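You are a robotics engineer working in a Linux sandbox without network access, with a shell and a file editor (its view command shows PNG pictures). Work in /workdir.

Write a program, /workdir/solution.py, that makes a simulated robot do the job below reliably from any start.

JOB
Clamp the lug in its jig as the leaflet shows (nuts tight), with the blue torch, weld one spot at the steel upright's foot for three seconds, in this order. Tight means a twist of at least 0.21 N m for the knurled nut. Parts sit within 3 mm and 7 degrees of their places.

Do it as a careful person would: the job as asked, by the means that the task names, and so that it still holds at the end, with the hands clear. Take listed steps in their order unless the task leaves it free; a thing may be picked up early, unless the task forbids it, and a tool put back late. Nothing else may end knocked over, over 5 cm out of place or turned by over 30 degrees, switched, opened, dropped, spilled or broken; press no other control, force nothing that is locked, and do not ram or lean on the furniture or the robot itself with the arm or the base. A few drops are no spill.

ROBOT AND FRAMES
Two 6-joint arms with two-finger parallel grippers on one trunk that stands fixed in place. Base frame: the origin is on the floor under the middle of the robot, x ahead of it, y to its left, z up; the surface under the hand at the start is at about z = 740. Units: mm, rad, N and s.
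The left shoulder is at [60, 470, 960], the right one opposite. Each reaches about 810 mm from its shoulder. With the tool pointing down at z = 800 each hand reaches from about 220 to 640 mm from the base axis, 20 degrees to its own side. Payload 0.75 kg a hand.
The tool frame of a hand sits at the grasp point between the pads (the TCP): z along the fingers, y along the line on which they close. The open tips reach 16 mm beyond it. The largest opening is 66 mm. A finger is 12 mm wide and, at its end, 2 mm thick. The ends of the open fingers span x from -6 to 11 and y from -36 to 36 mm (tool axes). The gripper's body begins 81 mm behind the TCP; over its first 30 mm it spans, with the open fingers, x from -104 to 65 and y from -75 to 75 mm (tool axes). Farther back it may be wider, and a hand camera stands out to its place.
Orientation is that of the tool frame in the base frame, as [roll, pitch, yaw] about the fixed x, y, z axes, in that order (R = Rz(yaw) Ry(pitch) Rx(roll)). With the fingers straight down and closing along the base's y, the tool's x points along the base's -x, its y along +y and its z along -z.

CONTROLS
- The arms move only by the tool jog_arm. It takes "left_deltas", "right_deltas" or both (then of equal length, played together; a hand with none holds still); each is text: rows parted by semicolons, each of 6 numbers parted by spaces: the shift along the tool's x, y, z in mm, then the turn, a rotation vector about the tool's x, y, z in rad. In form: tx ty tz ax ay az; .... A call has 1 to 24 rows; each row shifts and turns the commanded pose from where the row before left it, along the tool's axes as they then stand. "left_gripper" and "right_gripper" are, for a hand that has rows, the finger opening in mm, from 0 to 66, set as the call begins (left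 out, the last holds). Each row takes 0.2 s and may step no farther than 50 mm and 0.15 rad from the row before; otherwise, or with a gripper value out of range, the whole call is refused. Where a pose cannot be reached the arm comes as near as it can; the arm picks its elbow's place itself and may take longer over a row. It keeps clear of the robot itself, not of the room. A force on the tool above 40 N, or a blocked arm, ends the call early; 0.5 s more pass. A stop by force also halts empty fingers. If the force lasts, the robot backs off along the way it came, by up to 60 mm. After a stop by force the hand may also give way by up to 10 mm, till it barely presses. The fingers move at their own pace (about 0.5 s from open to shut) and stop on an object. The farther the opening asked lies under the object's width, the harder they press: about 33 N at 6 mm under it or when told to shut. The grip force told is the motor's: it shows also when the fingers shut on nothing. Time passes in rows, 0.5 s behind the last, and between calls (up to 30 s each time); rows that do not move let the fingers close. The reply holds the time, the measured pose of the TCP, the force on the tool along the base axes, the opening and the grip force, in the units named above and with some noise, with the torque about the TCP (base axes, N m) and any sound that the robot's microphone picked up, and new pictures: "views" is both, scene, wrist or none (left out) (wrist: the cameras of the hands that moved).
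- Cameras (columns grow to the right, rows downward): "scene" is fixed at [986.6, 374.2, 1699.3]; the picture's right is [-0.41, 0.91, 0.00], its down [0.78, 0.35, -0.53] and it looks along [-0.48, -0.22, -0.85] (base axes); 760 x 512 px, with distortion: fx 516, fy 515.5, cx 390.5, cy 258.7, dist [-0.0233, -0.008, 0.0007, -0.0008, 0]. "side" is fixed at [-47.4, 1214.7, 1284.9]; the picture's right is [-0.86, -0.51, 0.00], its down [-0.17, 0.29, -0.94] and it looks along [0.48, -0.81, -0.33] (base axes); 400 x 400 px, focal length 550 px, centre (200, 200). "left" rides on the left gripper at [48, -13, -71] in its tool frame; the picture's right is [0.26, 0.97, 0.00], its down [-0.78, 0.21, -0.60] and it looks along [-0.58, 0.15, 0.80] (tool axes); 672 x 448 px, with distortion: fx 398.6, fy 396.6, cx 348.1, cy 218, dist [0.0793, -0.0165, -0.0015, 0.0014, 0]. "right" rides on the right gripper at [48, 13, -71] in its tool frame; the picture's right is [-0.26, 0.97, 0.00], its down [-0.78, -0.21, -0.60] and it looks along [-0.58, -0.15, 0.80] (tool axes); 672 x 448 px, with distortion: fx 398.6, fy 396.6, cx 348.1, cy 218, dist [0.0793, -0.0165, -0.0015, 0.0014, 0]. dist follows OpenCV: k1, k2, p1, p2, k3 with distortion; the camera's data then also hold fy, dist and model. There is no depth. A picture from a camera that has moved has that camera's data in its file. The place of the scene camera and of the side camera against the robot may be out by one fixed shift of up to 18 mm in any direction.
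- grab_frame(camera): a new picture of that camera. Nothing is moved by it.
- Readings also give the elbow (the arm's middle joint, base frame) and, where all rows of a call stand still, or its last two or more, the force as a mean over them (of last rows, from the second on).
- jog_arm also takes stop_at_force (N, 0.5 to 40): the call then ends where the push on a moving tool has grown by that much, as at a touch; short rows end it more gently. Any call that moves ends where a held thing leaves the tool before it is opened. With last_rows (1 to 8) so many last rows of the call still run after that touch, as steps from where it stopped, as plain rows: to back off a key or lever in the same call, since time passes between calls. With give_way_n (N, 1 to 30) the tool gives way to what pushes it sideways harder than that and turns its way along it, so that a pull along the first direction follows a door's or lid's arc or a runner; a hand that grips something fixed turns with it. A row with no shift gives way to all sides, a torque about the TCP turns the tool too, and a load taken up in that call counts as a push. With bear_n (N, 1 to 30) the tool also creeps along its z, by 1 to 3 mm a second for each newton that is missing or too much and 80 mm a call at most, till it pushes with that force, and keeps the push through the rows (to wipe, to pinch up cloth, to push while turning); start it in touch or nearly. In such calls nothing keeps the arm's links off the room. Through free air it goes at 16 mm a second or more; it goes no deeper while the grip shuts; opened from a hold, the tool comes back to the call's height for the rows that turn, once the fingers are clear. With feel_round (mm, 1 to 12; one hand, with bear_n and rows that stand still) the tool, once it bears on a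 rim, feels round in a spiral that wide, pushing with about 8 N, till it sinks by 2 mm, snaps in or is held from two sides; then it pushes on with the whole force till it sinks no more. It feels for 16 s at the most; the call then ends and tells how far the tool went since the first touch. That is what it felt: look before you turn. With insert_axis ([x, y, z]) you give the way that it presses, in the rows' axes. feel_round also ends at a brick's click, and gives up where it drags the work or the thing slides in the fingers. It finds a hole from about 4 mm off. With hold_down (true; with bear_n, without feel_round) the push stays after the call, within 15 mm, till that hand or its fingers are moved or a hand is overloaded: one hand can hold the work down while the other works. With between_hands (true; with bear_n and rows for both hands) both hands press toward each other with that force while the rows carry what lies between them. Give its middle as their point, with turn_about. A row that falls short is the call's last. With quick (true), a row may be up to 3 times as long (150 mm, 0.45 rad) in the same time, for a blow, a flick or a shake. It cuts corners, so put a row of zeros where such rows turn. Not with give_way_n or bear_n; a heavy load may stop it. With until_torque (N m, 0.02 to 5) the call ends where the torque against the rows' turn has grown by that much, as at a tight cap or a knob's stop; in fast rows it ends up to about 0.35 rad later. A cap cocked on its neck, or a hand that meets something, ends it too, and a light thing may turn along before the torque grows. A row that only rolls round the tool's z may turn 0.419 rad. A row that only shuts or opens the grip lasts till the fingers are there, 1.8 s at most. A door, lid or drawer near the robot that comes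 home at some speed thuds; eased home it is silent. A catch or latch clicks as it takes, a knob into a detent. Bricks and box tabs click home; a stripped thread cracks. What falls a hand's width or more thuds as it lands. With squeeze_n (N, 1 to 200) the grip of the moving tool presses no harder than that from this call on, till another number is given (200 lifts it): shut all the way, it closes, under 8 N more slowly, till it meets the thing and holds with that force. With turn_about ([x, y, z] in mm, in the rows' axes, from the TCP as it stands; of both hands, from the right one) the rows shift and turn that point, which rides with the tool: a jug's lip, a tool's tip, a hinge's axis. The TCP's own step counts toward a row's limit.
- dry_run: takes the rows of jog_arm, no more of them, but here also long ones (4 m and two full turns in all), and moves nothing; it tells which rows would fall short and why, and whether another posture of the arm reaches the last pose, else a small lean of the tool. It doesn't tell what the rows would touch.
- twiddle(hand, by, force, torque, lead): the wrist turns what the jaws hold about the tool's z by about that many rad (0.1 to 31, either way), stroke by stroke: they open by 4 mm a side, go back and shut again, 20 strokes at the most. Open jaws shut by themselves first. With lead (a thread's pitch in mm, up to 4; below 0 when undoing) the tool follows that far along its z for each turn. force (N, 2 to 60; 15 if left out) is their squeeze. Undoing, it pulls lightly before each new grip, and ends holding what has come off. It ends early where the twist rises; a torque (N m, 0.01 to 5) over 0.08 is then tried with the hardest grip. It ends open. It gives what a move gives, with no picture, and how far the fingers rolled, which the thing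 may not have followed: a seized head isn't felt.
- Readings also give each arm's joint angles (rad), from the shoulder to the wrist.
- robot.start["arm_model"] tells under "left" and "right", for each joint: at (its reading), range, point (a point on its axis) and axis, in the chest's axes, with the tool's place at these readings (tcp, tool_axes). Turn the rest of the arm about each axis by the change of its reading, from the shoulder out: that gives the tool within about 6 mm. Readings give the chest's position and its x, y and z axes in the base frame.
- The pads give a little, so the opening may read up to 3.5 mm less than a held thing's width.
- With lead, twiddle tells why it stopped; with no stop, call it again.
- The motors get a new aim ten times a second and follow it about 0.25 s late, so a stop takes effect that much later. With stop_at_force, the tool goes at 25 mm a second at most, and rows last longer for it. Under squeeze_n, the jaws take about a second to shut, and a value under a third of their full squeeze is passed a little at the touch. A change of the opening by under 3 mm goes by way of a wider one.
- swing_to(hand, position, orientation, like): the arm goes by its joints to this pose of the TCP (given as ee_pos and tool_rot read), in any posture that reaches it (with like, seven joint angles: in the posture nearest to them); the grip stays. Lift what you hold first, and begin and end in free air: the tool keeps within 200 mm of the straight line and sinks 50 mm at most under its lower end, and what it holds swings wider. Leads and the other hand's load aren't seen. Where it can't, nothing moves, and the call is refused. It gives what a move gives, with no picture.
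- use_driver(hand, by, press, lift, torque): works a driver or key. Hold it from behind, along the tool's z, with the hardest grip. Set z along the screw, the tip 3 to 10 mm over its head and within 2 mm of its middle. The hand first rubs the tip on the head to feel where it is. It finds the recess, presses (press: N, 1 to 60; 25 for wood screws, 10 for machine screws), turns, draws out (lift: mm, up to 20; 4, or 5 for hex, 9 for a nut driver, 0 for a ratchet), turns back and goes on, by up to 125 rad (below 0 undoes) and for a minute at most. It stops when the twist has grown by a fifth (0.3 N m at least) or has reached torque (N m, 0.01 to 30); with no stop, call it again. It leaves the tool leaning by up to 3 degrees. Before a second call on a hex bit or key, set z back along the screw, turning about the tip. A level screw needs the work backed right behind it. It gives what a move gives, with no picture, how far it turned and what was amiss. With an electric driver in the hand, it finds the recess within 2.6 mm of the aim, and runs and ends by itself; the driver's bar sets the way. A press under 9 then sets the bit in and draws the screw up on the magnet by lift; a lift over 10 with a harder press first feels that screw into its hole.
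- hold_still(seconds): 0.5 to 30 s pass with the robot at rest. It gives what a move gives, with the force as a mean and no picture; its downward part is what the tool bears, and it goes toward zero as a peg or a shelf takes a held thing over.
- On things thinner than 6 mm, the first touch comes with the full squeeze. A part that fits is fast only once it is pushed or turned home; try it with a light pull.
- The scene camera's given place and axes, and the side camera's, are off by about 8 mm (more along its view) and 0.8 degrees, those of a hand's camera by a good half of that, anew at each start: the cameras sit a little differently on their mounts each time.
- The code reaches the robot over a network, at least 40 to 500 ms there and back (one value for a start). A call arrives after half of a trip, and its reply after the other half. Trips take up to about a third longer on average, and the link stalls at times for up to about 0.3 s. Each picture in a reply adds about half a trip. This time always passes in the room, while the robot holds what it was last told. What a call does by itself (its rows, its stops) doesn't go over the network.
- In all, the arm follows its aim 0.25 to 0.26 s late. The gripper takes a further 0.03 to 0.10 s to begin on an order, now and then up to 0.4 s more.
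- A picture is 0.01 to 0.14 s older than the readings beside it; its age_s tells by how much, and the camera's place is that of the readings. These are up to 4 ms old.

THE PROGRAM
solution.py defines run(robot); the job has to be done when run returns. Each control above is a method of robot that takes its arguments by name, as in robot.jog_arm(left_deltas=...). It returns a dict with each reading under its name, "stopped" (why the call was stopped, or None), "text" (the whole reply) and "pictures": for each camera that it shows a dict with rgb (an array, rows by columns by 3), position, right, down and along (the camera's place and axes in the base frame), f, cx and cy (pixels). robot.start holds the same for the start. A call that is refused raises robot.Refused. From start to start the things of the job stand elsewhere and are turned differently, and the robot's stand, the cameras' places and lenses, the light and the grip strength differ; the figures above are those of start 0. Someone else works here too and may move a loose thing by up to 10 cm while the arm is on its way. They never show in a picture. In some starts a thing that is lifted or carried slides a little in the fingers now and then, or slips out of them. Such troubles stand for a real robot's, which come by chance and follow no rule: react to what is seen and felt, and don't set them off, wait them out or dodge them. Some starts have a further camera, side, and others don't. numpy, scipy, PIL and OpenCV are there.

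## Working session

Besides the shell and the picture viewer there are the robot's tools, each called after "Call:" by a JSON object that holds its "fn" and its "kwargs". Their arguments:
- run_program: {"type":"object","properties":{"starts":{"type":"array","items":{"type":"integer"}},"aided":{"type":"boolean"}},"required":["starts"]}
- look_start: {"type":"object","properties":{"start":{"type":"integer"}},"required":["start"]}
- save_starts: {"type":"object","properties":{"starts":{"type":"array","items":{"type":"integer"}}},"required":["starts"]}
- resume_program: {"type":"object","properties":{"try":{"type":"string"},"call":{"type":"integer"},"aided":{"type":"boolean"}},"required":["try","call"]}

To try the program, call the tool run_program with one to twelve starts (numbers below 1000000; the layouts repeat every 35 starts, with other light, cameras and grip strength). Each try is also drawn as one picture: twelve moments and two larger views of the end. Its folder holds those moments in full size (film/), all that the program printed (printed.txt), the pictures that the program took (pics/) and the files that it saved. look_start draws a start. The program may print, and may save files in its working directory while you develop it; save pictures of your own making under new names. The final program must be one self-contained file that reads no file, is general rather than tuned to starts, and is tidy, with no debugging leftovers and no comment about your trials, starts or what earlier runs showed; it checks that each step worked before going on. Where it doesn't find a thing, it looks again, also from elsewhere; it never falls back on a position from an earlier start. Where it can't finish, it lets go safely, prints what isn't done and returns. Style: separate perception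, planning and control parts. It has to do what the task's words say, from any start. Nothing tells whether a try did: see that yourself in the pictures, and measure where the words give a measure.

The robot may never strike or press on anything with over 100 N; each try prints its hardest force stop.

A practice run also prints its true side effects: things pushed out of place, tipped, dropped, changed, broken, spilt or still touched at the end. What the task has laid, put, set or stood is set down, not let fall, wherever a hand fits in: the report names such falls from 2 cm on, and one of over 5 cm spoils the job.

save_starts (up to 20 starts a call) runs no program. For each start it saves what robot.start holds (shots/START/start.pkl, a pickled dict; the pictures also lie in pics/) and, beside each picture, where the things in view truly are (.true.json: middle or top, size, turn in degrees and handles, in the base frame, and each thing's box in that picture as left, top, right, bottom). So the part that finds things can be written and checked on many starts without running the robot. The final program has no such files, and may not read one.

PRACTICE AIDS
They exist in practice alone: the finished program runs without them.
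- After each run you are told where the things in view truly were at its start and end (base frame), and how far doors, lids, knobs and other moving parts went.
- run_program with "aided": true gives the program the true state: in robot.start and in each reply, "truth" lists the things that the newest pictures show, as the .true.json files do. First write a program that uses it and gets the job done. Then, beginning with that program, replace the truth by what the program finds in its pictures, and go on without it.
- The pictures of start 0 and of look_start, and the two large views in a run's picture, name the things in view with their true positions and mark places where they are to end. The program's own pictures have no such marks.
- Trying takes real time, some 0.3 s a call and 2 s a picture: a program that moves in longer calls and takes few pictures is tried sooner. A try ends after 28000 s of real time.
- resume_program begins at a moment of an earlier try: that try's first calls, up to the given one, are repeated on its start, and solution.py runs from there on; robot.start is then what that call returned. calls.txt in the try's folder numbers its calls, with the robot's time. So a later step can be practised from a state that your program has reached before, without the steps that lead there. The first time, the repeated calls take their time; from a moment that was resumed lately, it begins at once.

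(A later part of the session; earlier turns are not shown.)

```bash
cd /workdir; cat src/j_job.py src/z_run.py
```

```text
# ======================================================================================
# Control: the job
# ======================================================================================

LIGHT, HARD = 8, 200  # squeezes in N; the hard one leaves the grip its whole strength
TIGHT = 0.21  # N m
PITCH = 1.25  # of the studs' thread
WELD_SECONDS = 3.3  # with a margin for a gripper that begins late


class Job:
    def __init__(self, robot):
        self.arms = [Arm(robot, "left"), Arm(robot, "right")]
        self.bench = Bench()
        self.planner = Planner(self.bench, self.arms)
        self.at_work = None  # the thing that a hand last went for
        self.welded = False

    def other(self, arm):
        return self.arms[arm is self.arms[0]]

    def travel(self, arm, posture, **options):
        arm.swing(*self.planner.route(arm, posture), **options)

    def rest(self, arm):
        if np.abs(arm.wanted - rest_posture(arm))[:5].max() > 0.05:
            self.travel(arm, rest_posture(arm))

    def views(self, *arms):
        views = {arm: arm.view() for arm in arms}
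        for arm, view in views.items():
            other = self.other(arm)
            if apart(arm.tool, other.tool)[0] < 350:
                mask_hand(view, other.tool, other.gap, HAND_HULLS)
        return views

    def look_from(self, arm, posture):
        self.rest(self.other(arm))
        self.travel(arm, posture, opening=OPEN)
        return arm.view()

    # ---- Looking around

    def find_jig(self):
        """Put the world's origin under the jig."""
        for point, arm in itertools.product([(20, -20, 0), (20, -160, 0), (20, 120, 0), (120, 0, 0)], self.arms[::-1]):
            posture = self.planner.overlook(arm, np.array(point), 370)
            tool = None if posture is None else self.bench.find_jig(self.look_from(arm, posture))
            if tool is not None:
                offset = (arm.tool - tool)[:3, 3] * [1, 1, 0]
                for each in self.arms:
                    each.calibration.origin += offset
                return
        raise Trouble("the jig was not found")

    def calibrate(self, arm):
        for _ in range(10):
            self.bench.watch({arm: self.look_from(arm, self.planner.lesson(arm))}, [self.bench.jig])
            if len(arm.calibration.sightings) == 5:
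                note("terms", np.degrees(arm.calibration.terms[:8]), arm.calibration.terms[8:], arm.mount[:3, 3])  #DBG
                return
        raise Trouble(f"the {arm.hand} camera does not make out the jig")

    def examine(self, thing):
        """Look at a thing from three sides. Tells whether it is about where it was thought to be."""
        arm = self.arms[bool(thing.middle[1] + self.arms[0].calibration.origin[1] < 0)]
        views = [self.look_from(arm, posture) for posture in self.planner.around(arm, thing)]
        return bool(views) and self.bench.examine(views, thing)

    def look_for(self, sets, point, distance, fallen):
        """Look down on a point and strike off the sets that show. Gives the points where others were only glimpsed."""
        arm, glimpses = self.arms[bool(point[1] < 0)], []
        posture = self.planner.overlook(arm, np.r_[point[:2], 0], distance)
        if sets and posture is not None:
            view = self.look_from(arm, posture)
            for members in list(sets):
                share = self.bench.spot(view, members, fallen)
                if share and (self.examine(members[0]) if fallen else share > 0.55):
                    self.bench.things += members
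                    sets.remove(members)
                elif share and not fallen:
                    glimpses.append(members[0].middle)
        return glimpses

    def search(self, sets, points, fallen=False):
        """Look down on points, one after the other, till each set of things is found."""
        self.bench.things, self.bench.surveyed = self.bench.besides(*sum(sets, [])), False
        for distance, point in itertools.product((250, 300) if fallen else (330, 260), points):
            for glimpse in self.look_for(sets, point, distance, fallen):
                self.look_for(sets, glimpse, 250, fallen)
            if not sets:
                return
        raise Trouble("not found: " + ", ".join(members[0].kind.name for members in sets))

    def survey(self):
        self.find_jig()
        for arm, side, kinds in ((self.arms[1], -1, (TORCH, NUT, NUT)), (self.arms[0], 1, (BOARD, CLAMP, CLAMP))):
            self.calibrate(arm)
            self.search([new_set(kind) for kind in kinds], sweep(side))
        self.bench.surveyed = True

    def find_again(self, thing):
        """Find out where a thing is now and how it lies, and where the board is if it stood on that."""
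        company = [other for other in self.bench.set_of(thing) if other is not thing]
        if company and company[0].kind is BOARD:
            self.search([company], sweep_from(company[0].middle))
        thing.rest_at(thing.place)
        points = sweep_from(thing.middle)
        if not self.examine(thing):
            self.search([[thing]], points, fallen=True)
        self.bench.surveyed = True

    # ---- Taking and setting down

    def take(self, move):
        arm, thing, kind = move.arm, move.thing, move.thing.kind
        self.at_work, planned = thing, thing.place
        view = self.look_from(arm, within_reach(arm, shift(z=30) @ backed(planned @ move.grasp, 70)))
        if not self.bench.locate(view, thing, 12) or apart(planned, thing.place)[1] > 25:
            raise Trouble(f"the {kind.name} has moved")
        arm.glide(backed(thing.place @ move.grasp, 35))
        if not self.bench.locate(arm.view(), thing, 4) or apart(planned, thing.place)[1] > 25:
            raise Trouble(f"the {kind.name} has moved")
        tool = thing.place @ move.grasp
        arm.glide(backed(tool, 22), pace=4, opening=opening_for(move.pinch) if move.pinch else OPEN)
        arm.settle(backed(tool, 16), 1.2)
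        arm.glide(backed(tool, 3), pace=3)
        arm.settle(tool, 0.8)
        miss = to_step(inv(arm.tool @ pose(PAD)) @ tool @ pose(PAD))
        arm.grip(0, squeeze_n=HARD)
        note("gripped", arm.gap, deg(miss))  #DBG
        if not (0.8 * move.pinch.width - 2.5 < arm.gap < move.pinch.width + 2.5 if move.pinch else arm.gap > 8):
            raise Trouble(f"the fingers missed the {kind.name}")
        arm.held, arm.held_gap = thing, arm.gap
        arm.hold = pose(PAD) @ from_step(miss * [1, 0, 1, 0, 1, 0]) @ inv(move.grasp @ pose(PAD))
        arm.glide(shift(z=kind.entry + 16) @ tool, pace=3, free=False)

    def sight(self, arms, anchors, learn=True):
        """Look at what the first arm holds. Gives the tool's pose on it, as that arm has to be told it here."""
        arm, thing, views = arms[0], arms[0].held, self.views(*arms)
        if not shown(self.bench.watch(views, anchors, learn=learn), thing, least=0.52):
            self.bench.refit_hold(views, arm)
            if not shown(self.bench.watch(views, anchors, learn=False), thing, least=0.4):
                raise Trouble(f"the {thing.kind.name} does not show in the fingers")
        seen = pose(thing.place[:3, 3], (arm.tool @ arm.hold)[:3, :3])
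        return inv(seen) @ arm.tool

    def bring(self, move, above, aside=0.0, watched=False):
        """Carry what the arm holds to above its goal, and get the other arm to look on. Gives the arms that look."""
        arm, helper, kind = move.arm, self.other(move.arm), move.thing.kind
        tool = move.goal @ inv(arm.hold)
        self.travel(arm, within_reach(arm, shift(0, aside, above + 45) @ tool))
        arm.glide(shift(0, aside, above + 18) @ tool, pace=8)
        arm.glide(shift(0, aside, above) @ tool, pace=5)
        if watched:
            posture = self.planner.viewpoint(helper, arm, [tool, arm.tool, backed(tool, 35)],
                                             Thing(kind, Frame(shift(z=kind.entry) @ move.goal)))
            if posture is not None:
                self.travel(helper, posture, opening=OPEN)
                return [arm, helper]
        return [arm]

    def sink(self, arms, anchors, goal, entry, depth):
        """Steer the held thing down by sight till it is at `depth` or gets no farther. Gives its offset then."""
        arm, waits, pressed, expected = arms[0], 0, 0.0, np.inf
        for _ in range(16):
            self.sight(arms, anchors, learn=False)
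            offset = (arm.held.place - goal)[:3, 3]
            sideways, height = -offset[:2].clip(-3, 3), offset[2]
            pressed = pressed + height - expected if height < entry + 1.5 else 0.0
            pressed = max(0.0, pressed, (arm.tool - arm.calibration.tool(arm.wanted))[2, 3] - 3)
            note("      SINK", deg(mismatch(goal, arm.held.place)), "pressed %.1f" % pressed, waits, "q1 %.3f" % arm.q[1])  #DBG
            if height < depth + 0.6 or pressed > 5:
                break
            if height > entry + 4:
                down = 0.7 * (height - entry - 1)
            elif height > entry - 1.5 and np.linalg.norm(sideways) > (0.5 + 0.1 * waits if entry else 3) and waits < 5:
                down, waits = 0.0, waits + 1
            else:
                down = min(3.5 if height > entry - 2 else 7, height - depth + 1.5, 7.5 - pressed)
            if arm.steer(0.8 * sideways, down):
                break
            expected = height - down
        return offset

    def lower(self, arms, anchors, goal, entry=0.0, caught=2.5, depth=0.0, aside=0.0):
        """Bring the held thing down onto its goal, which meets it at `entry` and guides it from `caught` on."""
        arm = arms[0]
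        for aim in np.vstack([np.zeros((2, 2)), circle(0, 0, 1.2, 4)]):
            for hover in (shift(0, 0.8 * aside, entry + 14), shift(0, 0.3 * aside, entry + 7)):
                tool = goal @ self.sight(arms, anchors)
                if clearance(shift(z=caught) @ tool, arm.gap, self.bench.besides(arm.held)) < -2:
                    raise Trouble(f"the {arm.held.kind.name} has slid too far in the fingers")
                arm.glide(hover @ tool, pace=3)
            x, y, z = self.sink(arms, anchors, shift(*aim) @ goal, entry, depth)
            if z < caught and np.hypot(x, y) < (1.9 if entry else 5):
                return
            lifts = [shift(-x, aside - y, max(z, entry) + height - z) for height in (10, 26)]
            arm.glide(shift(z=max(3, entry - z)) @ arm.tool, *(lifts @ arm.tool), pace=3, free=False)
        raise Trouble(f"the {arm.held.kind.name} does not go down onto its place")

    def lay_down(self, move):
        """Set the held thing down on the table: by sight if it is held squarely."""
        arm, thing = move.arm, move.thing
        arms = self.bring(move, 25)
        if move.pinch:
            self.lower(arms, self.bench.fixed, move.goal)
        else:
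            arm.glide(shift(z=-1) @ move.goal @ inv(arm.hold), pace=2, free=False)
        arm.let_go()
        thing.rest_at(move.goal)
        if not self.bench.locate(arm.view(), thing, 8, SURE):
            self.find_again(thing)

    def insert(self, move):
        """Put the held thing on its seat, let go, and see that it rests there."""
        arm, thing, kind = move.arm, move.thing, move.thing.kind
        arms = self.bring(move, kind.entry + 25, kind.aside, True)
        self.lower(arms, self.bench.fixed, move.goal, kind.entry, kind.caught, kind.depth, kind.aside)
        x, y, z = thing.place[:3, 3]
        if kind is NUT:
            self.rest(self.other(arm))
            self.start_thread(arm, shift(x, y, z))
            arms = [arm]
        arm.let_go()
        thing.rest_at(pose((x, y, z if kind is NUT else move.goal[2, 3]), move.goal[:3, :3]))
        if not self.bench.confirm(self.views(*arms), thing, move.goal):
            raise Trouble(f"the {kind.name} does not rest on its seat")
        self.rest(self.other(arm))

    def install(self, kind, seat, whim):
        """Take one step toward having a part of this kind fixed on the seat. Tells whether it is."""
        for thing in self.bench.loose(kind):
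            if thing.sits_on(seat):
                if kind is NUT:
                    checkpoint("on_stud", self)  #DBG
                    self.screw_down(thing, seat)
                self.bench.fix(thing, seat)
                return True
        move = self.planner.next_move(self.bench.loose(kind), seat, whim)
        note("MOVE", kind.name, move.arm.hand, "final" if move.final else six(move.goal), "%.1f" % move.cost, "pinch", move.pinch and kind.pinches.index(move.pinch), describe(move.thing.place @ move.grasp), "->", describe(move.goal @ move.grasp))  #DBG
        self.take(move)
        checkpoint("taken", self)  #DBG
        (self.insert if move.final else self.lay_down)(move)
        return False

    def inspect(self, whim):
        """Look again at the parts that merely stand in slots. They count as loose till they are installed anew."""
        arm, parts = self.arms[0], [thing for thing in self.bench.things if thing.kind in (UPRIGHT, GUSSET)]
        self.bench.fixed = [thing for thing in self.bench.fixed if thing not in parts]
        views = {arm: self.look_from(arm, self.planner.side_view(arm, (-0.6, 1, 1), whim))}
        for thing in parts:
            if not self.bench.confirm(views, thing, thing.place):
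                self.find_again(thing)
        return True

    # ---- The nuts

    def start_thread(self, arm, axis):
        """Turn a nut that has just been put on its stud as far as the hand gets."""
        tools = axis @ shift(z=-1.5) @ rz(-np.arange(0, 121, STROKE_STEP)) @ inv(axis) @ arm.tool
        room = clearance(tools, opening_for(NUT.pinches[0]), self.bench.besides(arm.held))
        good = (arm.calibration.margin(tools) > 0.04) & (room > 1)
        count = np.argmin(np.r_[True, good[1:], False])
        arm.follow([arm.calibration.joints(tool) for tool in tools[:count]], free=False)
        note("started", 6 * count, arm.gap, arm.force, arm.moment)  #DBG

    def nut_height(self, arm, nut, seat):
        """Measure how high a nut on its stud is above its seat."""
        x, y, _ = nut.place[:3, 3]
        if not shown(self.bench.watch(self.views(arm), self.bench.fixed, nut), nut):
            raise Trouble("the nut does not show on its stud")
        nut.rest_at(shift(x, y, max(nut.place[2, 3], seat[2, 3])))
        return nut.place[2, 3] - seat[2, 3]

    @staticmethod
    def stroke(arm, nut, grasps, squeeze, legs=1):
        """Take the hand round the nut and, open, back again. Gives the twist (N m) that it read after each leg."""
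        arm.settle(nut.place @ grasps[0], 1.5)
        postures, twists = [arm.calibration.joints(nut.place @ grasp) for grasp in grasps], []
        if squeeze:
            arm.grip(0, rows=3, squeeze_n=squeeze)
        if arm.gap < NUT.pinches[0].width - 6:
            raise Trouble("the fingers missed the nut")
        for leg in np.array_split(postures[1:], legs):
            arm.follow(leg, free=not squeeze)
            twists.append((arm.moment + np.cross(arm.force, arm.tool[:3, :3] @ PAD) / 1000)[2])
        note("stroke %s at %.2f gap %.1f" % (squeeze, nut.place[2, 3] - 40, arm.gap), "twist", np.array(twists), "grip", REC.last[arm.hand + "_finger_force"], versus(nut))  #DBG
        arm.follow(postures[-1:] * 2 + postures[::-1], opening=opening_for(NUT.pinches[0]))
        return np.array(twists)

    def run_down(self, arm, nut, seat, grasps):
        """Turn a nut with long strokes, a good way farther than it seems to need. The light grip slips once it is down."""
        advance = PITCH * STROKE_STEP * (len(grasps) - 1) / 360
        x, y, _ = nut.place[:3, 3]
        heights = np.arange(self.nut_height(arm, nut, seat), -2, -advance)
        arm.glide(nut.place @ grasps[0], pace=3)
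        for height in heights:
            nut.rest_at(shift(x, y, seat[2, 3] + max(0, height)))
            self.stroke(arm, nut, grasps, LIGHT)
        if self.nut_height(arm, nut, seat) > 2:
            raise Trouble("the nut does not run down its stud")

    def tighten(self, arm, nut, grasps):
        """Turn a nut with short, hard strokes, till several of them have met more twist than is asked for."""
        grasps = grasps[max(0, len(grasps) // 2 - 2):][:5]
        stroke = functools.partial(self.stroke, arm, nut, grasps, legs=len(grasps) - 1)
        arm.glide(nut.place @ grasps[0])
        idle, firm = (stroke(0) + stroke(0)) / 2, 0
        for _ in range(24):
            firm += max(stroke(HARD) - idle) > TIGHT
            if firm == 4:
                break
        if not firm:
            raise Trouble("the nut does not get tight")

    def screw_down(self, nut, seat):
        self.at_work = nut
        nut.rest_at(shift(*seat[:2, 3], nut.place[2, 3]))
        arm, grasps = self.planner.strokes(nut)
        note("STROKES", arm.hand, len(grasps), describe(grasps[0]), describe(grasps[-1]))  #DBG
        self.rest(self.other(arm))
        self.travel(arm, within_reach(arm, shift(z=45) @ nut.place @ grasps[0]), opening=opening_for(NUT.pinches[0]))
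        arm.glide(shift(z=22) @ nut.place @ grasps[0], pace=6)
        self.run_down(arm, nut, seat, grasps)
        checkpoint("run_down", self)  #DBG
        self.tighten(arm, nut, grasps)
        arm.let_go()
        arm.anchor()

    # ---- The weld

    def aim(self, arms, goal):
        """Shift the torch by sight till its nozzle is where it is in the goal."""
        arm, torch = arms[0], arms[0].held
        for mm in (12, 5, 1.5, 0, 0, 0):
            self.sight(arms, self.bench.fixed)
            note("nozzle", apply(arm.held.place, NOZZLE[:3, 3]) - CORNER, "turned %.1f" % apart(torch.place, goal)[1])  #DBG
            if apart(torch.place, goal)[1] > 12:
                raise Trouble("the torch turns in the fingers")
            miss = mismatch(torch.place @ NOZZLE, goal @ NOZZLE)[:3]
            if np.all(abs(miss) < (4, 2, 2)):
                break
            arm.glide(pose(miss + (0, -mm, mm)) @ arm.tool, pace=2)

    @staticmethod
    def squeeze_trigger(arm):
        """Hold the trigger down for the weld's time. The fingers shut and open equally late after their orders."""
        arm.grip(50, rows=1)
        before = arm.time
        arm.grip(50, rows=1)
        began, overhead = arm.time, min(arm.time - before - ROW, 1.2)
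        try:
            arm.grip(0, rows=2, squeeze_n=HARD)
            down = "click" in arm.heard or -3 < arm.gap - TORCH.pinches[0].width < 3.5
            note("trigger", arm.time - began, arm.gap, arm.heard)  #DBG
            if down:
                arm.grip(0, rows=max(1, round((began + WELD_SECONDS - arm.time - overhead) / ROW)))
            note("held", arm.time - began)  #DBG
        finally:
            arm.grip(OPEN, rows=1)
        return down

    def tack(self, move):
        """Weld the spot: one hand holds the torch at the corner, and the other squeezes its trigger."""
        arm, other, torch = move.arm, self.other(move.arm), move.thing
        self.bring(move, 85, -40)
        for height in (50, 25):
            self.sight([arm], self.bench.fixed)
            note("pivot", six(move.grasp @ arm.hold))  #DBG
            move, squeeze = self.planner.weld(torch)
            note("WELD again", round(move.cost, 2), ypr(move.goal), (move.goal @ NOZZLE)[:3, 2], squeeze[:3, 1:3].T.ravel())  #DBG
            arm.glide(shift(0, -25, height) @ move.goal @ move.grasp, pace=5)
        self.travel(other, within_reach(other, backed(move.goal @ squeeze, 110)), opening=OPEN)
        lookout = other.wanted
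        try:
            self.aim([arm, other], move.goal)
            for distance in (45, 0):
                other.glide(backed(torch.place @ squeeze, distance), pace=6)
                self.sight([arm, other], self.bench.fixed)
            other.settle(torch.place @ squeeze, 1)
            note("nozzle", apply(arm.held.place, NOZZLE[:3, 3]) - CORNER)  #DBG
            checkpoint("aimed", self)  #DBG
            if abs(np.linalg.norm((torch.place @ NOZZLE)[:3, 3] - CORNER) - STANDOFF) > 5.5:
                raise Trouble("the nozzle is not at the corner")
            self.welded = self.squeeze_trigger(other)
            if not self.welded:
                raise Trouble("the trigger did not go down")
        finally:
            if other.wanted is not lookout:
                other.glide(backed(other.tool, 70), free=False)
                other.swing(lookout)
            self.rest(other)
        arm.glide(shift(0, -20, 40) @ arm.tool)

    def hang_up(self, arm):
        """Put the torch back in its stand. It goes there high up, which lifts its hose clear of the forks."""
        torch, (stand,) = arm.held, self.bench.loose(STAND)
        move = Move(0, arm, torch, goal=stand.place @ CRADLE)
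        arm.swing(within_reach(arm, shift(z=290 - torch.place[2, 3]) @ arm.tool),
                  within_reach(arm, shift(20, -20, 190) @ move.goal @ inv(arm.hold)))
        self.lower(self.bring(move, 45, watched=True), [stand], move.goal, caught=6, depth=2)
        if apart(torch.place, move.goal)[1] > 5:
            raise Trouble("the torch does not go down into its stand")
        arm.glide(shift(z=-2) @ move.goal @ inv(arm.hold), pace=2, free=False)
        arm.let_go()
        torch.rest_at(move.goal)
        if not self.bench.locate(arm.view(), torch, 5):
            raise Trouble("the torch does not rest in its stand")

    def check_bead(self, whim):
        """Look for the bead, from a second side if need be. Without one, the spot counts as not welded."""
        arm = self.arms[1]
        for way in ((-0.3, -1, 1), (0.3, -1, 1.4)):
            view = self.look_from(arm, self.planner.side_view(arm, way, whim))
            self.bench.watch({arm: view}, self.bench.fixed)
            if self.bench.bead(view):
                return True
        self.welded = False
        raise Trouble("no bead shows at the corner")

    def weld(self, whim):
        """Take one step toward the spot being welded and the torch being back. Tells whether they are."""
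        (torch,), (stand,) = self.bench.loose(TORCH), self.bench.loose(STAND)
        if not self.welded:
            move, _ = self.planner.weld(torch, whim)
            note("WELD", round(move.cost, 2), ypr(move.goal), (move.goal @ NOZZLE)[:3, 2], describe(move.grasp))  #DBG
            self.take(move)
            self.tack(move)
        elif max(apart(torch.place, stand.place @ CRADLE)) < 20:
            return self.check_bead(whim)
        else:
            move = self.planner.next_move([torch], stand.place @ CRADLE, whim)
            self.take(move)
        self.hang_up(move.arm)
        return False

    # ---- The whole

    def free_hands(self, anywhere=False):
        """Get the empty hands clear of the things, and set down what a hand still holds."""
        for arm in sorted(self.arms, key=lambda arm: arm.held is not None):
            arm.anchor()
            if arm.held:
                arm.swing(within_reach(arm, shift(z=35) @ arm.tool), free=False)
                if arm.held.kind is TORCH and not anywhere:
                    self.hang_up(arm)
                else:
                    self.lay_down(self.planner.put_aside(arm, arm.held, inv(arm.hold)))
            elif arm.tool[2, 3] < TALLEST:
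                arm.let_go()
            self.rest(arm)

    def persist(self, step):
        """Repeat a step till it tells that it is done. After a trouble, clear up and look what is where."""
        self.at_work, troubles, upset = None, [], False
        for _ in range(24):
            try:
                if upset:
                    self.free_hands()
                    if self.at_work:
                        self.find_again(self.at_work)
                    self.at_work, upset = None, False
                    checkpoint("recovered", self)  #DBG
                if step(whim=0.3 * len(troubles)):
                    return
            except Trouble as trouble:
                note("TROUBLE", trouble); checkpoint("trouble", self)  #DBG
                troubles.append(str(trouble))
                upset = True
                if troubles.count(str(trouble)) > 4 or len(troubles) > 9:
                    raise
        raise Trouble("the attempts lead nowhere")

    def steps(self):
        """The job's steps in their order, each with its name."""
        fitting = [(f"tighten a {kind.name}" if kind is NUT else f"seat a {kind.name}",
                    functools.partial(self.install, kind, seat)) for kind, seat in LEAFLET]
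        refitting = [(f"re{name} if it has shifted", step) for name, step in fitting[-3:]]
        return fitting + [("look the parts over", self.inspect), *refitting,
                          ("weld the spot and put the torch back", self.weld)]


def run(robot):
    job = Job(robot)
    steps = job.steps()
    try:
        job.survey()
        while steps:
            job.persist(steps[0][1])
            steps.pop(0)
    except (Trouble, robot.Refused) as trouble:
        print(f"Stopped: {trouble}. Not done: {'; '.join(name for name, _ in steps)}.")
    finally:
        for anywhere in (False, True):
            with contextlib.suppress(Trouble, robot.Refused):
                job.free_hands(anywhere)
                break
```

```bash
cd /workdir; cat src/f_bench.py src/h_arm.py
```

```text
# ======================================================================================
# Perception: the things on the table
# ======================================================================================

WORK_AREA = np.array([[-280.0, -630.0], [290.0, 620.0]])
TALLEST = 125.0  # no thing in the work area reaches this high
SEEN, SURE = 0.45, 0.58  # the share of its edges that a thing has to show where it is expected, and elsewhere


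class Thing(Body):
    """A thing whose frame rides on a second one: the fingertips, or a level frame that a set of things shares."""

    def __init__(self, kind, base, local=np.eye(4)):
        super().__init__(kind.shape, Frame(local, None, base))
        self.kind = kind

    @property
    def place(self):
        return self.frame.world

    @property
    def middle(self):
        return apply(self.place, self.shape.middle)

    def rest_at(self, place):
        base = pose(apply(place, self.shape.middle))
        self.frame = Frame(inv(base) @ place, None, Frame(base))

    def sits_on(self, seat):
        """Whether it is in its place on the jig; a nut may still be at the top of its stud."""
        limits = spread([2, 2, 7.5], [5, 5, 8]) if self.kind is NUT else spread(2, 5)
        return any(np.all(abs(to_step(inv(seat) @ self.place @ twin)) < limits) for twin in self.kind.twins)


def new_set(kind):
    base = Frame(np.eye(4))
    return [Thing(member, base, local) for member, local in SETS[kind]]


def scatter(points, attitudes, blur, count):
    """Random poses: near one of the points, in one of the attitudes, and turned any way about the vertical."""
    places = CHANCE.choice(points, count) + CHANCE.normal(0, 1, (count, 3)) * blur
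    return pose(places) @ rz(CHANCE.uniform(0, 360, count)) @ CHANCE.choice(np.array(attitudes), count)


def room_at(points, things):
    """How far points are from the nearest of the things, up to 50 mm."""
    room = np.full(points.shape[:-1], 50.0)
    for thing in things:
        near = np.linalg.norm(points - thing.place[:3, 3], axis=-1) < thing.shape.size + 50
        for prism in thing.shape.prisms if near.any() else ():
            room[near] = np.minimum(room[near], prism.distance(apply(inv(thing.place @ prism.place), points[near])))
    return room


def shown(fit, body=None, view=None, points=15, least=SEEN):
    share, count = fit.support(body, view)
    return share > least and count > points


def evidence(fit):
    share, count = fit.support()
    return (share - 0.4) * count ** 0.5


class Bench:
    """What is known of the jig and of the things around it."""

    def __init__(self):
        self.jig = Thing(JIG, Frame(np.eye(4)))
        self.things = [self.jig]
        self.fixed = [self.jig]
        self.surveyed = False

    def loose(self, kind):
        return [t for t in self.things if t.kind is kind and t not in self.fixed]

    def fix(self, thing, seat):
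        thing.rest_at(shift(*(thing.place - seat)[:2, 3].clip(-0.3, 0.3)) @ seat)
        self.fixed.append(thing)

    def besides(self, *things):
        return [t for t in self.things if t not in things]

    def set_of(self, thing):
        return [t for t in self.things if t.frame.parent is thing.frame.parent]

    def skyline(self, points, held):
        """How high the things near each point may reach."""
        heights = np.full(points.shape[:-1], 0.0 if self.surveyed else TALLEST)
        for thing in self.besides(held):
            near = np.linalg.norm(points[..., :2] - thing.place[:2, 3], axis=-1) < 1.3 * thing.shape.size + 30
            heights[near] = heights[near].clip(apply(thing.place, thing.shape.corners)[:, 2].max())
        return heights

    def _with_hiders(self, things):
        return things + [Body(t.shape, t.frame, 0) for t in self.besides(*things)
                         if any(apart(t.place, other.place)[0] < t.shape.size + 110 for other in things)]

    def find_jig(self, view):
        """Where the tool that took a view is in the jig's frame, if the view shows the jig."""
        ahead = pose(view.at_height([view.centre * [1, 0.6]], 0)[0])
        place = hunt([view], JIG.shape, ahead @ from_step(step_grid([170, 170, 0, 0, 0, 18], [10, 10, 1, 1, 1, 4.5])))[0]
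        view.frame = Frame(inv(place) @ view.frame.world, spread([40, 40, 15], 5))
        search([view], [self.jig], view.frame, step_grid([6, 6, 18, 0, 0, 3], [2, 2, 3, 1, 1, 1]), 6)
        fit = Fit([view], [self.jig], (16, 12, 8, 6, 4, 3))
        show(fit, "find_jig"); note("find_jig", "%.2f %d" % fit.support())  #DBG
        return view.frame.world if shown(fit, points=120, least=SURE) else None

    def _clues(self, view, kind, height):
        """Places on the table worth a closer look: patches of a kind's colour or, for bare steel, edges."""
        mask = view.tinted(kind.tint) if kind.tint else view.edge_maps(2).max(0) > 0.35
        mask = (mask & (view.sight == View.FAR)).astype(np.uint8)
        for known in self.things:
            corners = apply(known.place, known.shape.corners + 3 * unit(known.shape.corners - known.shape.middle))
            if known.kind is kind and view.depths(corners).min() > 20:
                cv2.fillConvexPoly(mask, cv2.convexHull(view.project(corners).astype(np.int32)), 0)
        if not mask.any():
            return np.zeros((0, 3))
        if kind.tint:
            _, _, stats, centres = cv2.connectedComponentsWithStats(mask)
            points = view.at_height(centres[1:], height)
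            extents = np.sqrt(stats[1:, cv2.CC_STAT_AREA]) * view.depths(points) / view.focal[0] / kind.shape.radius
            points = points[(extents > 0.3) & (extents < 2.5)]
        else:
            points = view.at_height(np.argwhere(mask)[:, ::-1], height)
        near = np.linalg.norm(points - view.camera[:3, 3], axis=1) < 340 + 3 * kind.shape.radius
        return points[near & np.all(points[:, :2] == points[:, :2].clip(*WORK_AREA), 1)] * [1, 1, 0]

    def _choose(self, views, members, places, level):
        """Put a set of things where its first one, at one of the places, fits the views best. Gives that fit."""
        first, base, options = members[0], members[0].frame.parent, []
        rivals = [t for t in self.besides(first) if t.kind is first.kind]
        for place in [*places, None]:
            place = max(options, key=lambda option: option[0])[1] if place is None else place
            if len(members) == 1:
                first.rest_at(place)
                base = first.frame.parent
            base.local = base.expected = place @ inv(first.frame.local)
            base.sigma = spread([20, 20, 3], [0.5, 0.5, 20]) if level else spread(20, 20)
            for view in views[:-1]:
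                view.frame = Frame(view.frame.expected, spread(1.5, 0.3))
            fit = Fit(views, self._with_hiders(members), (8, 5, 3))
            options.append((evidence(fit) - 100 * any(np.linalg.norm(t.middle - first.middle) < 12 for t in rivals), place))
            base.sigma, base.expected = None, base.local
        show(fit, first.kind.name); note("choose", first.kind.name, six(first.place), ["%.2f %d" % fit.support(None, v) for v in views], np.array([o[0] for o in options[:-1]]).round(1), versus(first))  #DBG
        return fit

    def spot(self, view, members, fallen):
        """Look for a set of things, or for one that may lie any way up. Gives the share of it that is in sight."""
        kind = members[0].kind
        attitudes = [kind.shape.resting(rest) for rest in kind.rests] if fallen else [SETS[kind][0][1]]
        if fallen and kind is TORCH:  # it may also lie across its stand
            attitudes += list(shift(z=75) @ from_step(CHANCE.normal(0, spread(12, [25, 8, 0]), (20, 6))))
            attitudes = [shift(45) @ attitude for attitude in attitudes]
        if fallen and not kind.tint:  # a thin part may also lean on others
            leaning = pose(np.zeros((300, 3)), Rotation.random(300, CHANCE).as_matrix())
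            attitudes = 100 * attitudes + [shift(z=8) @ kind.shape.resting(attitude) for attitude in leaning]
            view.discount(self.things, 2.3 * kind.shape.radius * view.focal[0] / (view.camera[2, 3] - 20))
        clues = self._clues(view, kind, apply(attitudes[0], kind.shape.middle)[2] + 5)
        if not len(clues):
            return 0.0
        blur = [min(25, 0.3 * kind.shape.radius)] * 2 + [6 * fallen]
        guesses = scatter(clues + [0, 0, 6 * fallen], attitudes, blur, 12000 if kind.tint else 50000)
        fit = self._choose([view], members, hunt([view], kind.shape, guesses, not fallen), not fallen)
        points = apply(members[0].place, kind.shape.edges[:, :3])
        in_sight = view.shows(view.project(points), view.depths(points)).mean()
        return in_sight * (shown(fit, members[0], points=25) and shown(fit, least=SURE))

    def examine(self, views, thing):
        """Measure, from several sides, how a thing lies that may be in any attitude. Tells whether it is there."""
        shape = thing.shape
        attitudes = from_step(CHANCE.normal(0, 0.2, (200, 6)))[:, None] @ np.array(thing.kind.rests)
        blur = 15 if thing.kind is TORCH else [4, 4, 7]
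        guesses = scatter([thing.middle], attitudes.reshape(-1, 4, 4) @ pose(-shape.middle), blur, 15000)
        fit = self._choose(views, [thing], [thing.place, *hunt(views, shape, guesses, False)], False)
        points = apply(thing.place, shape.edges[:, :3])
        hover = min(points[:, 2].min(), room_at(points, self.besides(thing)).min()) * (thing.kind is not TORCH)
        note("hover %.1f" % hover)  #DBG
        return -7 < hover < 12 and shown(fit, least=SURE) and all(shown(fit, view=view, points=0) for view in views[-2:])

    def refit_hold(self, views, arm):
        """Find a thing that has slid or turned far in the fingers."""
        steps = step_grid([16, 0, 16, 0, 100, 0], [2, 1, 2, 1, 5, 1])
        guesses = views[arm].frame.world @ pose(PAD) @ from_step(steps) @ pose(-PAD) @ arm.hold
        views = {other: view for other, view in views.items() if other is not arm} | {arm: views[arm]}
        places = hunt(views.values(), arm.held.shape, guesses, False)
        if shown(self._choose(list(views.values()), [arm.held], [arm.held.place, *places], False)):
            arm.hold = inv(views[arm].frame.world) @ arm.held.place

    def locate(self, view, thing, span, least=SEEN):
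        """Measure a resting thing anew, as the arm that took the view finds it. Tells whether it is there."""
        members, base = self.set_of(thing), thing.frame.parent
        bodies, before = self._with_hiders(members), (thing.frame, base.local, thing.frame.local)
        is_round = thing.kind is NUT and abs(thing.place[2, 2]) > 0.95
        twist = 0 if is_round else span * 35 / max(t.shape.radius for t in members)
        base.sigma = spread([20, 20, 2.5], [0.5, 0.5, 0.05 + 3 * twist])
        steps = step_grid([span, span, 3, 0, 0, twist], [span / 8, span / 8, 3, 1, 1, twist / 4 + 0.01])
        search([view], bodies, base, steps, 5)
        if len(members) > 1 and thing.kind is not BOARD:
            thing.frame.sigma = spread([2, 1, 0.3], 0.7)
        fit = Fit([view], bodies, (8, 6, 4, 3))
        base.sigma = thing.frame.sigma = None
        show(fit, thing.kind.name); note("locate", thing.kind.name, six(thing.place), "moved", deg(mismatch(before[1] @ before[2], thing.place)), "%.2f %d" % fit.support(thing), "%.2f %d" % fit.support(), versus(thing))  #DBG
        if thing.kind in (CLAMP, PLATE) and len(members) == 1:  # only their holes tell their ends apart
            fit = self._choose([view], members, [thing.place, thing.place @ rz(180)], True)
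        if shown(fit, thing, points=0 if len(members) > 1 else 15) and shown(fit, least=least):
            return True
        thing.frame, base.local, thing.frame.local = before
        return False

    def confirm(self, views, thing, seat):
        """Measure a thing that should rest on a seat. Tells whether it does."""
        fit = self.watch(views, self.fixed, thing)
        note("SET", thing.kind.name, thing.sits_on(seat), "%.2f %d" % fit.support(thing), deg(mismatch(seat, thing.place)))  #DBG
        return shown(fit, thing) and thing.sits_on(seat)

    @staticmethod
    def bead(view):
        """Whether a bead breaks the even line of the corner."""
        along, across = np.meshgrid(np.arange(-26.0, 27), np.arange(-6.0, 7))
        points = CORNER + np.stack([along, across.clip(None, 0), across.clip(0)], -1)
        pixels = view.project(points.reshape(-1, 3)).reshape(*along.shape, 2)
        strip = cv2.remap(view.tones, pixels.astype(np.float32), None, cv2.INTER_LINEAR)
        marks = abs(strip - np.median(strip, 1, keepdims=True)).mean((0, 2))
        note("BEAD", np.convolve(marks, np.ones(6) / 6, "valid").max(), np.median(marks), marks.argmax() - 26)  #DBG
        if REC: u, v = view.project(CORNER[None])[0].astype(int); cv2.imwrite(f"bead_{REC.n}.png", view.rgb[max(0, v - 45):v + 45, max(0, u - 70):u + 70, ::-1])  #DBG
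        return np.convolve(marks, np.ones(6) / 6, "valid").max() > 2 * np.median(marks) + 3

    def watch(self, views, anchors, unsure=None, learn=True):
        """Place the arms' cameras by things at rest, and with them what the hands hold and one thing that may have moved.

        `views` maps arms to their views. With `learn`, sightings of the jig go into the arms' calibration.
        """
        held = [arm.held for arm in views if arm.held]
        for arm, view in views.items():
            if arm.held:
                arm.held.frame = Frame(pose(-PAD) @ arm.hold, None, Frame(pose(PAD), None, view.frame))
        bodies = self._with_hiders(anchors + held + [unsure] * (unsure is not None))
        for arm, view in views.items():
            mm, degrees = arm.calibration.doubt(arm.q)
            view.frame.sigma = spread(1.5 * mm + 0.7, 1.5 * degrees + 0.15)
            if mm > 2.5 or degrees > 0.7:
                spans = np.repeat([min(12, 3 * mm), min(10, 3 * degrees)], 3)
                search([view], bodies, view.frame, step_grid(spans, np.maximum(spans / [1, 1, 1, 6, 6, 3], 1)), 12, anchors)
            search([view], bodies, view.frame, step_grid([3, 3, 4, 1.5, 1.5, 2], [1.5, 1.5, 2, 0.75, 0.75, 1]), 4, anchors)
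        slips = [(thing.frame.parent, spread([3, 0.4, 3], [1, 8, 1]), step_grid([6, 0, 6, 0, 14, 0], [1, 1, 1, 1, 2, 1]))
                 for thing in held]
        if unsure:
            slips.append((unsure.frame, spread([2, 2, 6], [2, 2, 0.1 if unsure.kind is NUT else 4]),
                          step_grid([3, 3, 10, 0, 0, 0], [1] * 6)))
        for frame, sigma, steps in slips:
            frame.sigma = sigma
            search(views.values(), bodies, frame, steps, 4, held + [unsure] * (unsure is not None))
        fit = Fit(list(views.values()), bodies, (8, 6, 4, 3))
        for arm, view in views.items():
            tool = view.frame.world
            if learn and shown(fit, self.jig, view, 60) and shown(fit, None, view):
                axes = np.kron(np.eye(2), tool[:3, :3])
                arm.calibration.add(arm.q, tool, axes @ view.frame.covariance @ axes.T)
            if arm.held:
                arm.hold = inv(tool) @ arm.held.place
            note("watch", arm.hand, "moved", deg(mismatch(view.frame.expected, tool)), ["%.2f %d" % fit.support(t, view) for t in [anchors[0], None] + held + [unsure] * (unsure is not None)], "F", arm.force)  #DBG
        for t in held + [unsure] * (unsure is not None): note("   ", t.kind.name, six(t.place), "slip", six(inv(t.frame.parent.expected) @ t.frame.parent.local), versus(t))  #DBG
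        show(fit, "watch")  #DBG
        for frame in [view.frame for view in views.values()] + [slip[0] for slip in slips]:
            frame.sigma = None
        return fit


# ======================================================================================
# Control: one arm
# ======================================================================================

ROW = 0.2  # seconds


class Arm:
    """Moves an arm through true tool poses. It leads each joint by what weight and friction hold it back."""

    PLAY = np.array([3.5, 3, 2, 1.5, 1, 2]) / 1000
    MOST_PLAY = np.array([6, 15, 15, 1.5, 1, 2]) / 1000

    def __init__(self, robot, hand):
        self.robot, self.hand = robot, hand
        self.chain = Chain(robot.start["arm_model"][hand], robot.start["chest position"])
        self.calibration = Calibration(self.chain)
        self.held, self.hold, self.held_gap = None, None, 0.0  # the thing in the fingers, and its pose in the tool frame
        self._note(robot.start)
        self.mount = true_mount(robot.start["pictures"][hand], hand, self.gap)[0]
        self.anchor()

    @property
    def tool(self):
        return self.calibration.tool(self.q)

    def _note(self, reply):
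        position, angles, self.gap, self.force, self.moment = (
            np.array(reply[f"{self.hand}_{name}"]) for name in ("ee_pos", "tool_rot", "finger_gap", "force", "moment"))
        self.q = self.chain.joints(pose(position, Rotation.from_euler("xyz", angles).as_matrix()))
        self.time, self.heard, self.readings = reply["time"], reply.get("heard", ""), reply[f"{self.hand}_joint angles"]
        if self.held:
            self.held.rest_at(self.tool @ self.hold)

    def anchor(self):
        """Rows go on from the last commanded pose. A swing to where the arm stands makes that pose known."""
        self.command, self.wanted, self.adrift = self.q.copy(), self.q.copy(), True
        self.heading, self.trim, self.play = np.zeros(6), np.zeros(6), self.PLAY.copy()
        command = self.q + self._lag(self.q)
        tool = self.chain.forward(command)
        with contextlib.suppress(self.robot.Refused):
            self._note(self.robot.swing_to(hand=self.hand, position=tool[:3, 3].tolist(), like=self.readings,
                                           orientation=Rotation.from_matrix(tool[:3, :3]).as_euler("xyz").tolist()))
            self.command, self.adrift = command, False
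        if self.adrift: note("ADRIFT")  #DBG

    def view(self):
        picture = self.robot.grab_frame(camera=self.hand)["pictures"][self.hand]
        self.q = self.chain.joints(camera_pose(picture) @ inv(told_mount(self.hand)))
        view = View(picture, Frame(self.tool), self.mount)
        mask_hand(view, self.tool, self.gap, FINGER_HULLS)
        return view

    def _parted(self, start, end):
        """The postures that lead on from one to another in steps that are short enough for a row."""
        distance, angle = apart(*self.chain.forward(np.array([start, end])))
        if distance < 47 and angle < 8.2:
            return [end]
        return self._parted(start, (start + end) / 2) + self._parted((start + end) / 2, end)

    def _jog(self, commands, opening=None, **options):
        """Send postures as rows; tells why the arm stopped short of the last, if it did."""
        path = [self.command]
        for command in commands:
            path += self._parted(path[-1], command)
        poses = self.chain.forward(np.array(path))
        rows = [" ".join(f"{v:.6f}" for v in to_step(inv(a) @ b)) for a, b in itertools.pairwise(poses)]
        if opening is not None:
            options[f"{self.hand}_gripper"] = float(np.clip(opening, 0, OPEN))
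        stopped, self.command = None, path[-1]
        while rows and not stopped:
            try:
                reply = self.robot.jog_arm(**{f"{self.hand}_deltas": ";".join(rows[:24])}, **options)
            except self.robot.Refused as refusal:
                self.anchor()
                raise Trouble(f"a move was refused ({refusal})") from refusal
            self._note(reply)
            stopped, rows = reply["stopped"] or "short" in reply["text"] and "fell short", rows[24:]
            if self.heard: note("HEARD", self.heard)  #DBG
        if stopped:
            note("STOP", self.hand, reply["stopped"], [l for l in reply["text"].split("\n") if "short" in l])  #DBG
            self.anchor()
        if self.held and (self.gap < 0.4 * self.held_gap or "left the tool" in (stopped or "")):
            thing, self.held = self.held, None
            raise Trouble(f"the {thing.kind.name} slipped out of the fingers")
        return stopped

    def _lag(self, q):
        outward = np.array([np.cos(q[0]), np.sin(q[0]), 0])
        elbow = 0.017 * np.sin(q[1] + q[2]) + 0.004 * self.chain.forward(q)[:3, 2] @ outward
        sag = np.array([0, 0.013 * np.sin(q[1]) + 0.5 * elbow, elbow, 0, 0, 0])
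        return self.trim - sag + self.heading * (self.play + 0.5 * np.abs(sag))

    def _learn(self, start, turned_at):
        """After a long move the miss tells of the joints' sag, after a short one also of their play."""
        miss = self.wanted - self.q
        miss *= 0.7 * (((self.q - turned_at) * self.heading > 0.002) | (miss * self.heading > 0))
        stretch = 1 + np.cos(self.q[2])
        effect = np.array([[2 * stretch, stretch], [stretch, 1]])  # misses of shoulder and elbow that cancel count less
        miss[1:3] = np.linalg.solve(effect + 0.2 * np.eye(2), effect @ miss[1:3])
        if np.abs(self.wanted - start).max() > 0.1:
            self.trim, self.play = self.trim + miss, 0.8 * self.play + 0.2 * self.PLAY
        else:
            play = (self.play + self.heading * miss / 2).clip(0, self.MOST_PLAY)
            self.trim, self.play = self.trim + miss - self.heading * (play - self.play), play

    def follow(self, postures, free=True, start=None, **options):
        """Pass through postures. A move through free air also teaches how far the joints trail."""
        start = self.q if start is None else start
        commands, turned_at, furthest = [], start.copy(), start.copy()
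        for q in postures:
            back = (np.abs(q - furthest) > 0.0012) & (np.sign(q - furthest) != self.heading)
            turned_at[back], self.heading[back] = furthest[back], np.sign(q - furthest)[back]
            furthest = np.where((q - furthest) * self.heading > 0, q, furthest)
            commands.append(q + self._lag(q))
        self.wanted = postures[-1]
        stopped = self._jog(commands + commands[-1:], **options)
        if REC: REC.log[-1]["ctl"] = dict(hand=self.hand, free=free, held=self.held and self.held.kind.name, **{k: getattr(self, k).copy() for k in "q wanted command heading trim play".split()}, start=start)  #DBG
        if free:
            if stopped or apart(*self.chain.forward(np.array([self.q, self.wanted])))[0] > 25 + 25 * self.adrift:
                raise Trouble(f"the {self.hand} arm was held up")
            if self.adrift:
                self.anchor()
            else:
                self._learn(start, turned_at)
        return stopped

    def swing(self, *stops, **options):
        """Go through postures by the joints."""
        postures = []
        for start, end in itertools.pairwise([self.wanted, *stops]):
            poses = self.chain.forward(np.linspace(start, end, 9))
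            way = np.sum([apart(a, b) for a, b in itertools.pairwise(poses)], 0)
            count = int(0.99 + max(*way / [36, 6.5], *np.abs(end - start) / 0.2))
            postures += list(np.linspace(start, end, count + 1)[1:])
        postures = [self.wanted, *postures[:-1], stops[-1]]
        ease_in, ease_out = 0.7 * postures[0] + 0.3 * postures[1], 0.7 * postures[-1] + 0.3 * postures[-2]
        self.follow([ease_in, *postures[1:-1], ease_out, postures[-1]], **options)

    def glide(self, *tools, pace=12.0, **options):
        """Go along straight lines through tool poses, `pace` mm a row."""
        postures, last = [], self.tool
        for tool in tools:
            if self.calibration.margin(tool) < -0.12:
                raise Trouble(f"a pose is out of the {self.hand} arm's reach")
            distance, angle = apart(last, tool)
            count = 1 + int(max(distance / pace, angle / 5))
            postures += [self.calibration.joints(nudged(last, mismatch(last, tool) * k / count))
                         for k in range(1, count + 1)]
            last = tool
        return self.follow(postures, **options)

    def steer(self, sideways, down=0.0):
        """A fine move on from the last one. Where it can, the wrist, which has the least play, does the sideways part."""
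        tool = self.calibration.tool(self.wanted)
        wrist = backed(tool, self.chain.links[2])[:3, 3]
        lever = apply(tool, PAD)[2] - wrist[2]
        swung = shift(*sideways) @ tool
        if lever < -90:
            swung = pose(wrist) @ from_step([0, 0, 0, -sideways[1] / lever, sideways[0] / lever, 0]) @ pose(-wrist) @ tool
        down = max(0.0, down + (swung - tool)[2, 3])
        postures = [self.calibration.joints(shift(z=-mm) @ swung) for mm in np.linspace(0, down, 2 + int(down / 1.3))]
        return self.follow(postures, free=False, start=self.wanted)

    def settle(self, tool, within):
        """Creep up on a tool pose till the fingertips are there, or bear on something."""
        for leniency in (1, 1, 1.2, 1.5, 2, 2.5):
            if apart(self.tool @ pose(PAD), tool @ pose(PAD))[0] < within * leniency or self.force[2] > 12:
                break
            self.glide(tool, pace=1)

    def grip(self, opening, rows=2, **options):
        self._jog([self.command] * rows, opening, **options)

    def let_go(self):
        self.held = None
        self.grip(self.gap + 14)
        away = backed(self.tool, 35)
        self.glide(away if self.calibration.margin(away) > -0.1 else shift(z=15) @ self.tool, pace=5, free=False)
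        self.grip(OPEN, rows=1)
```

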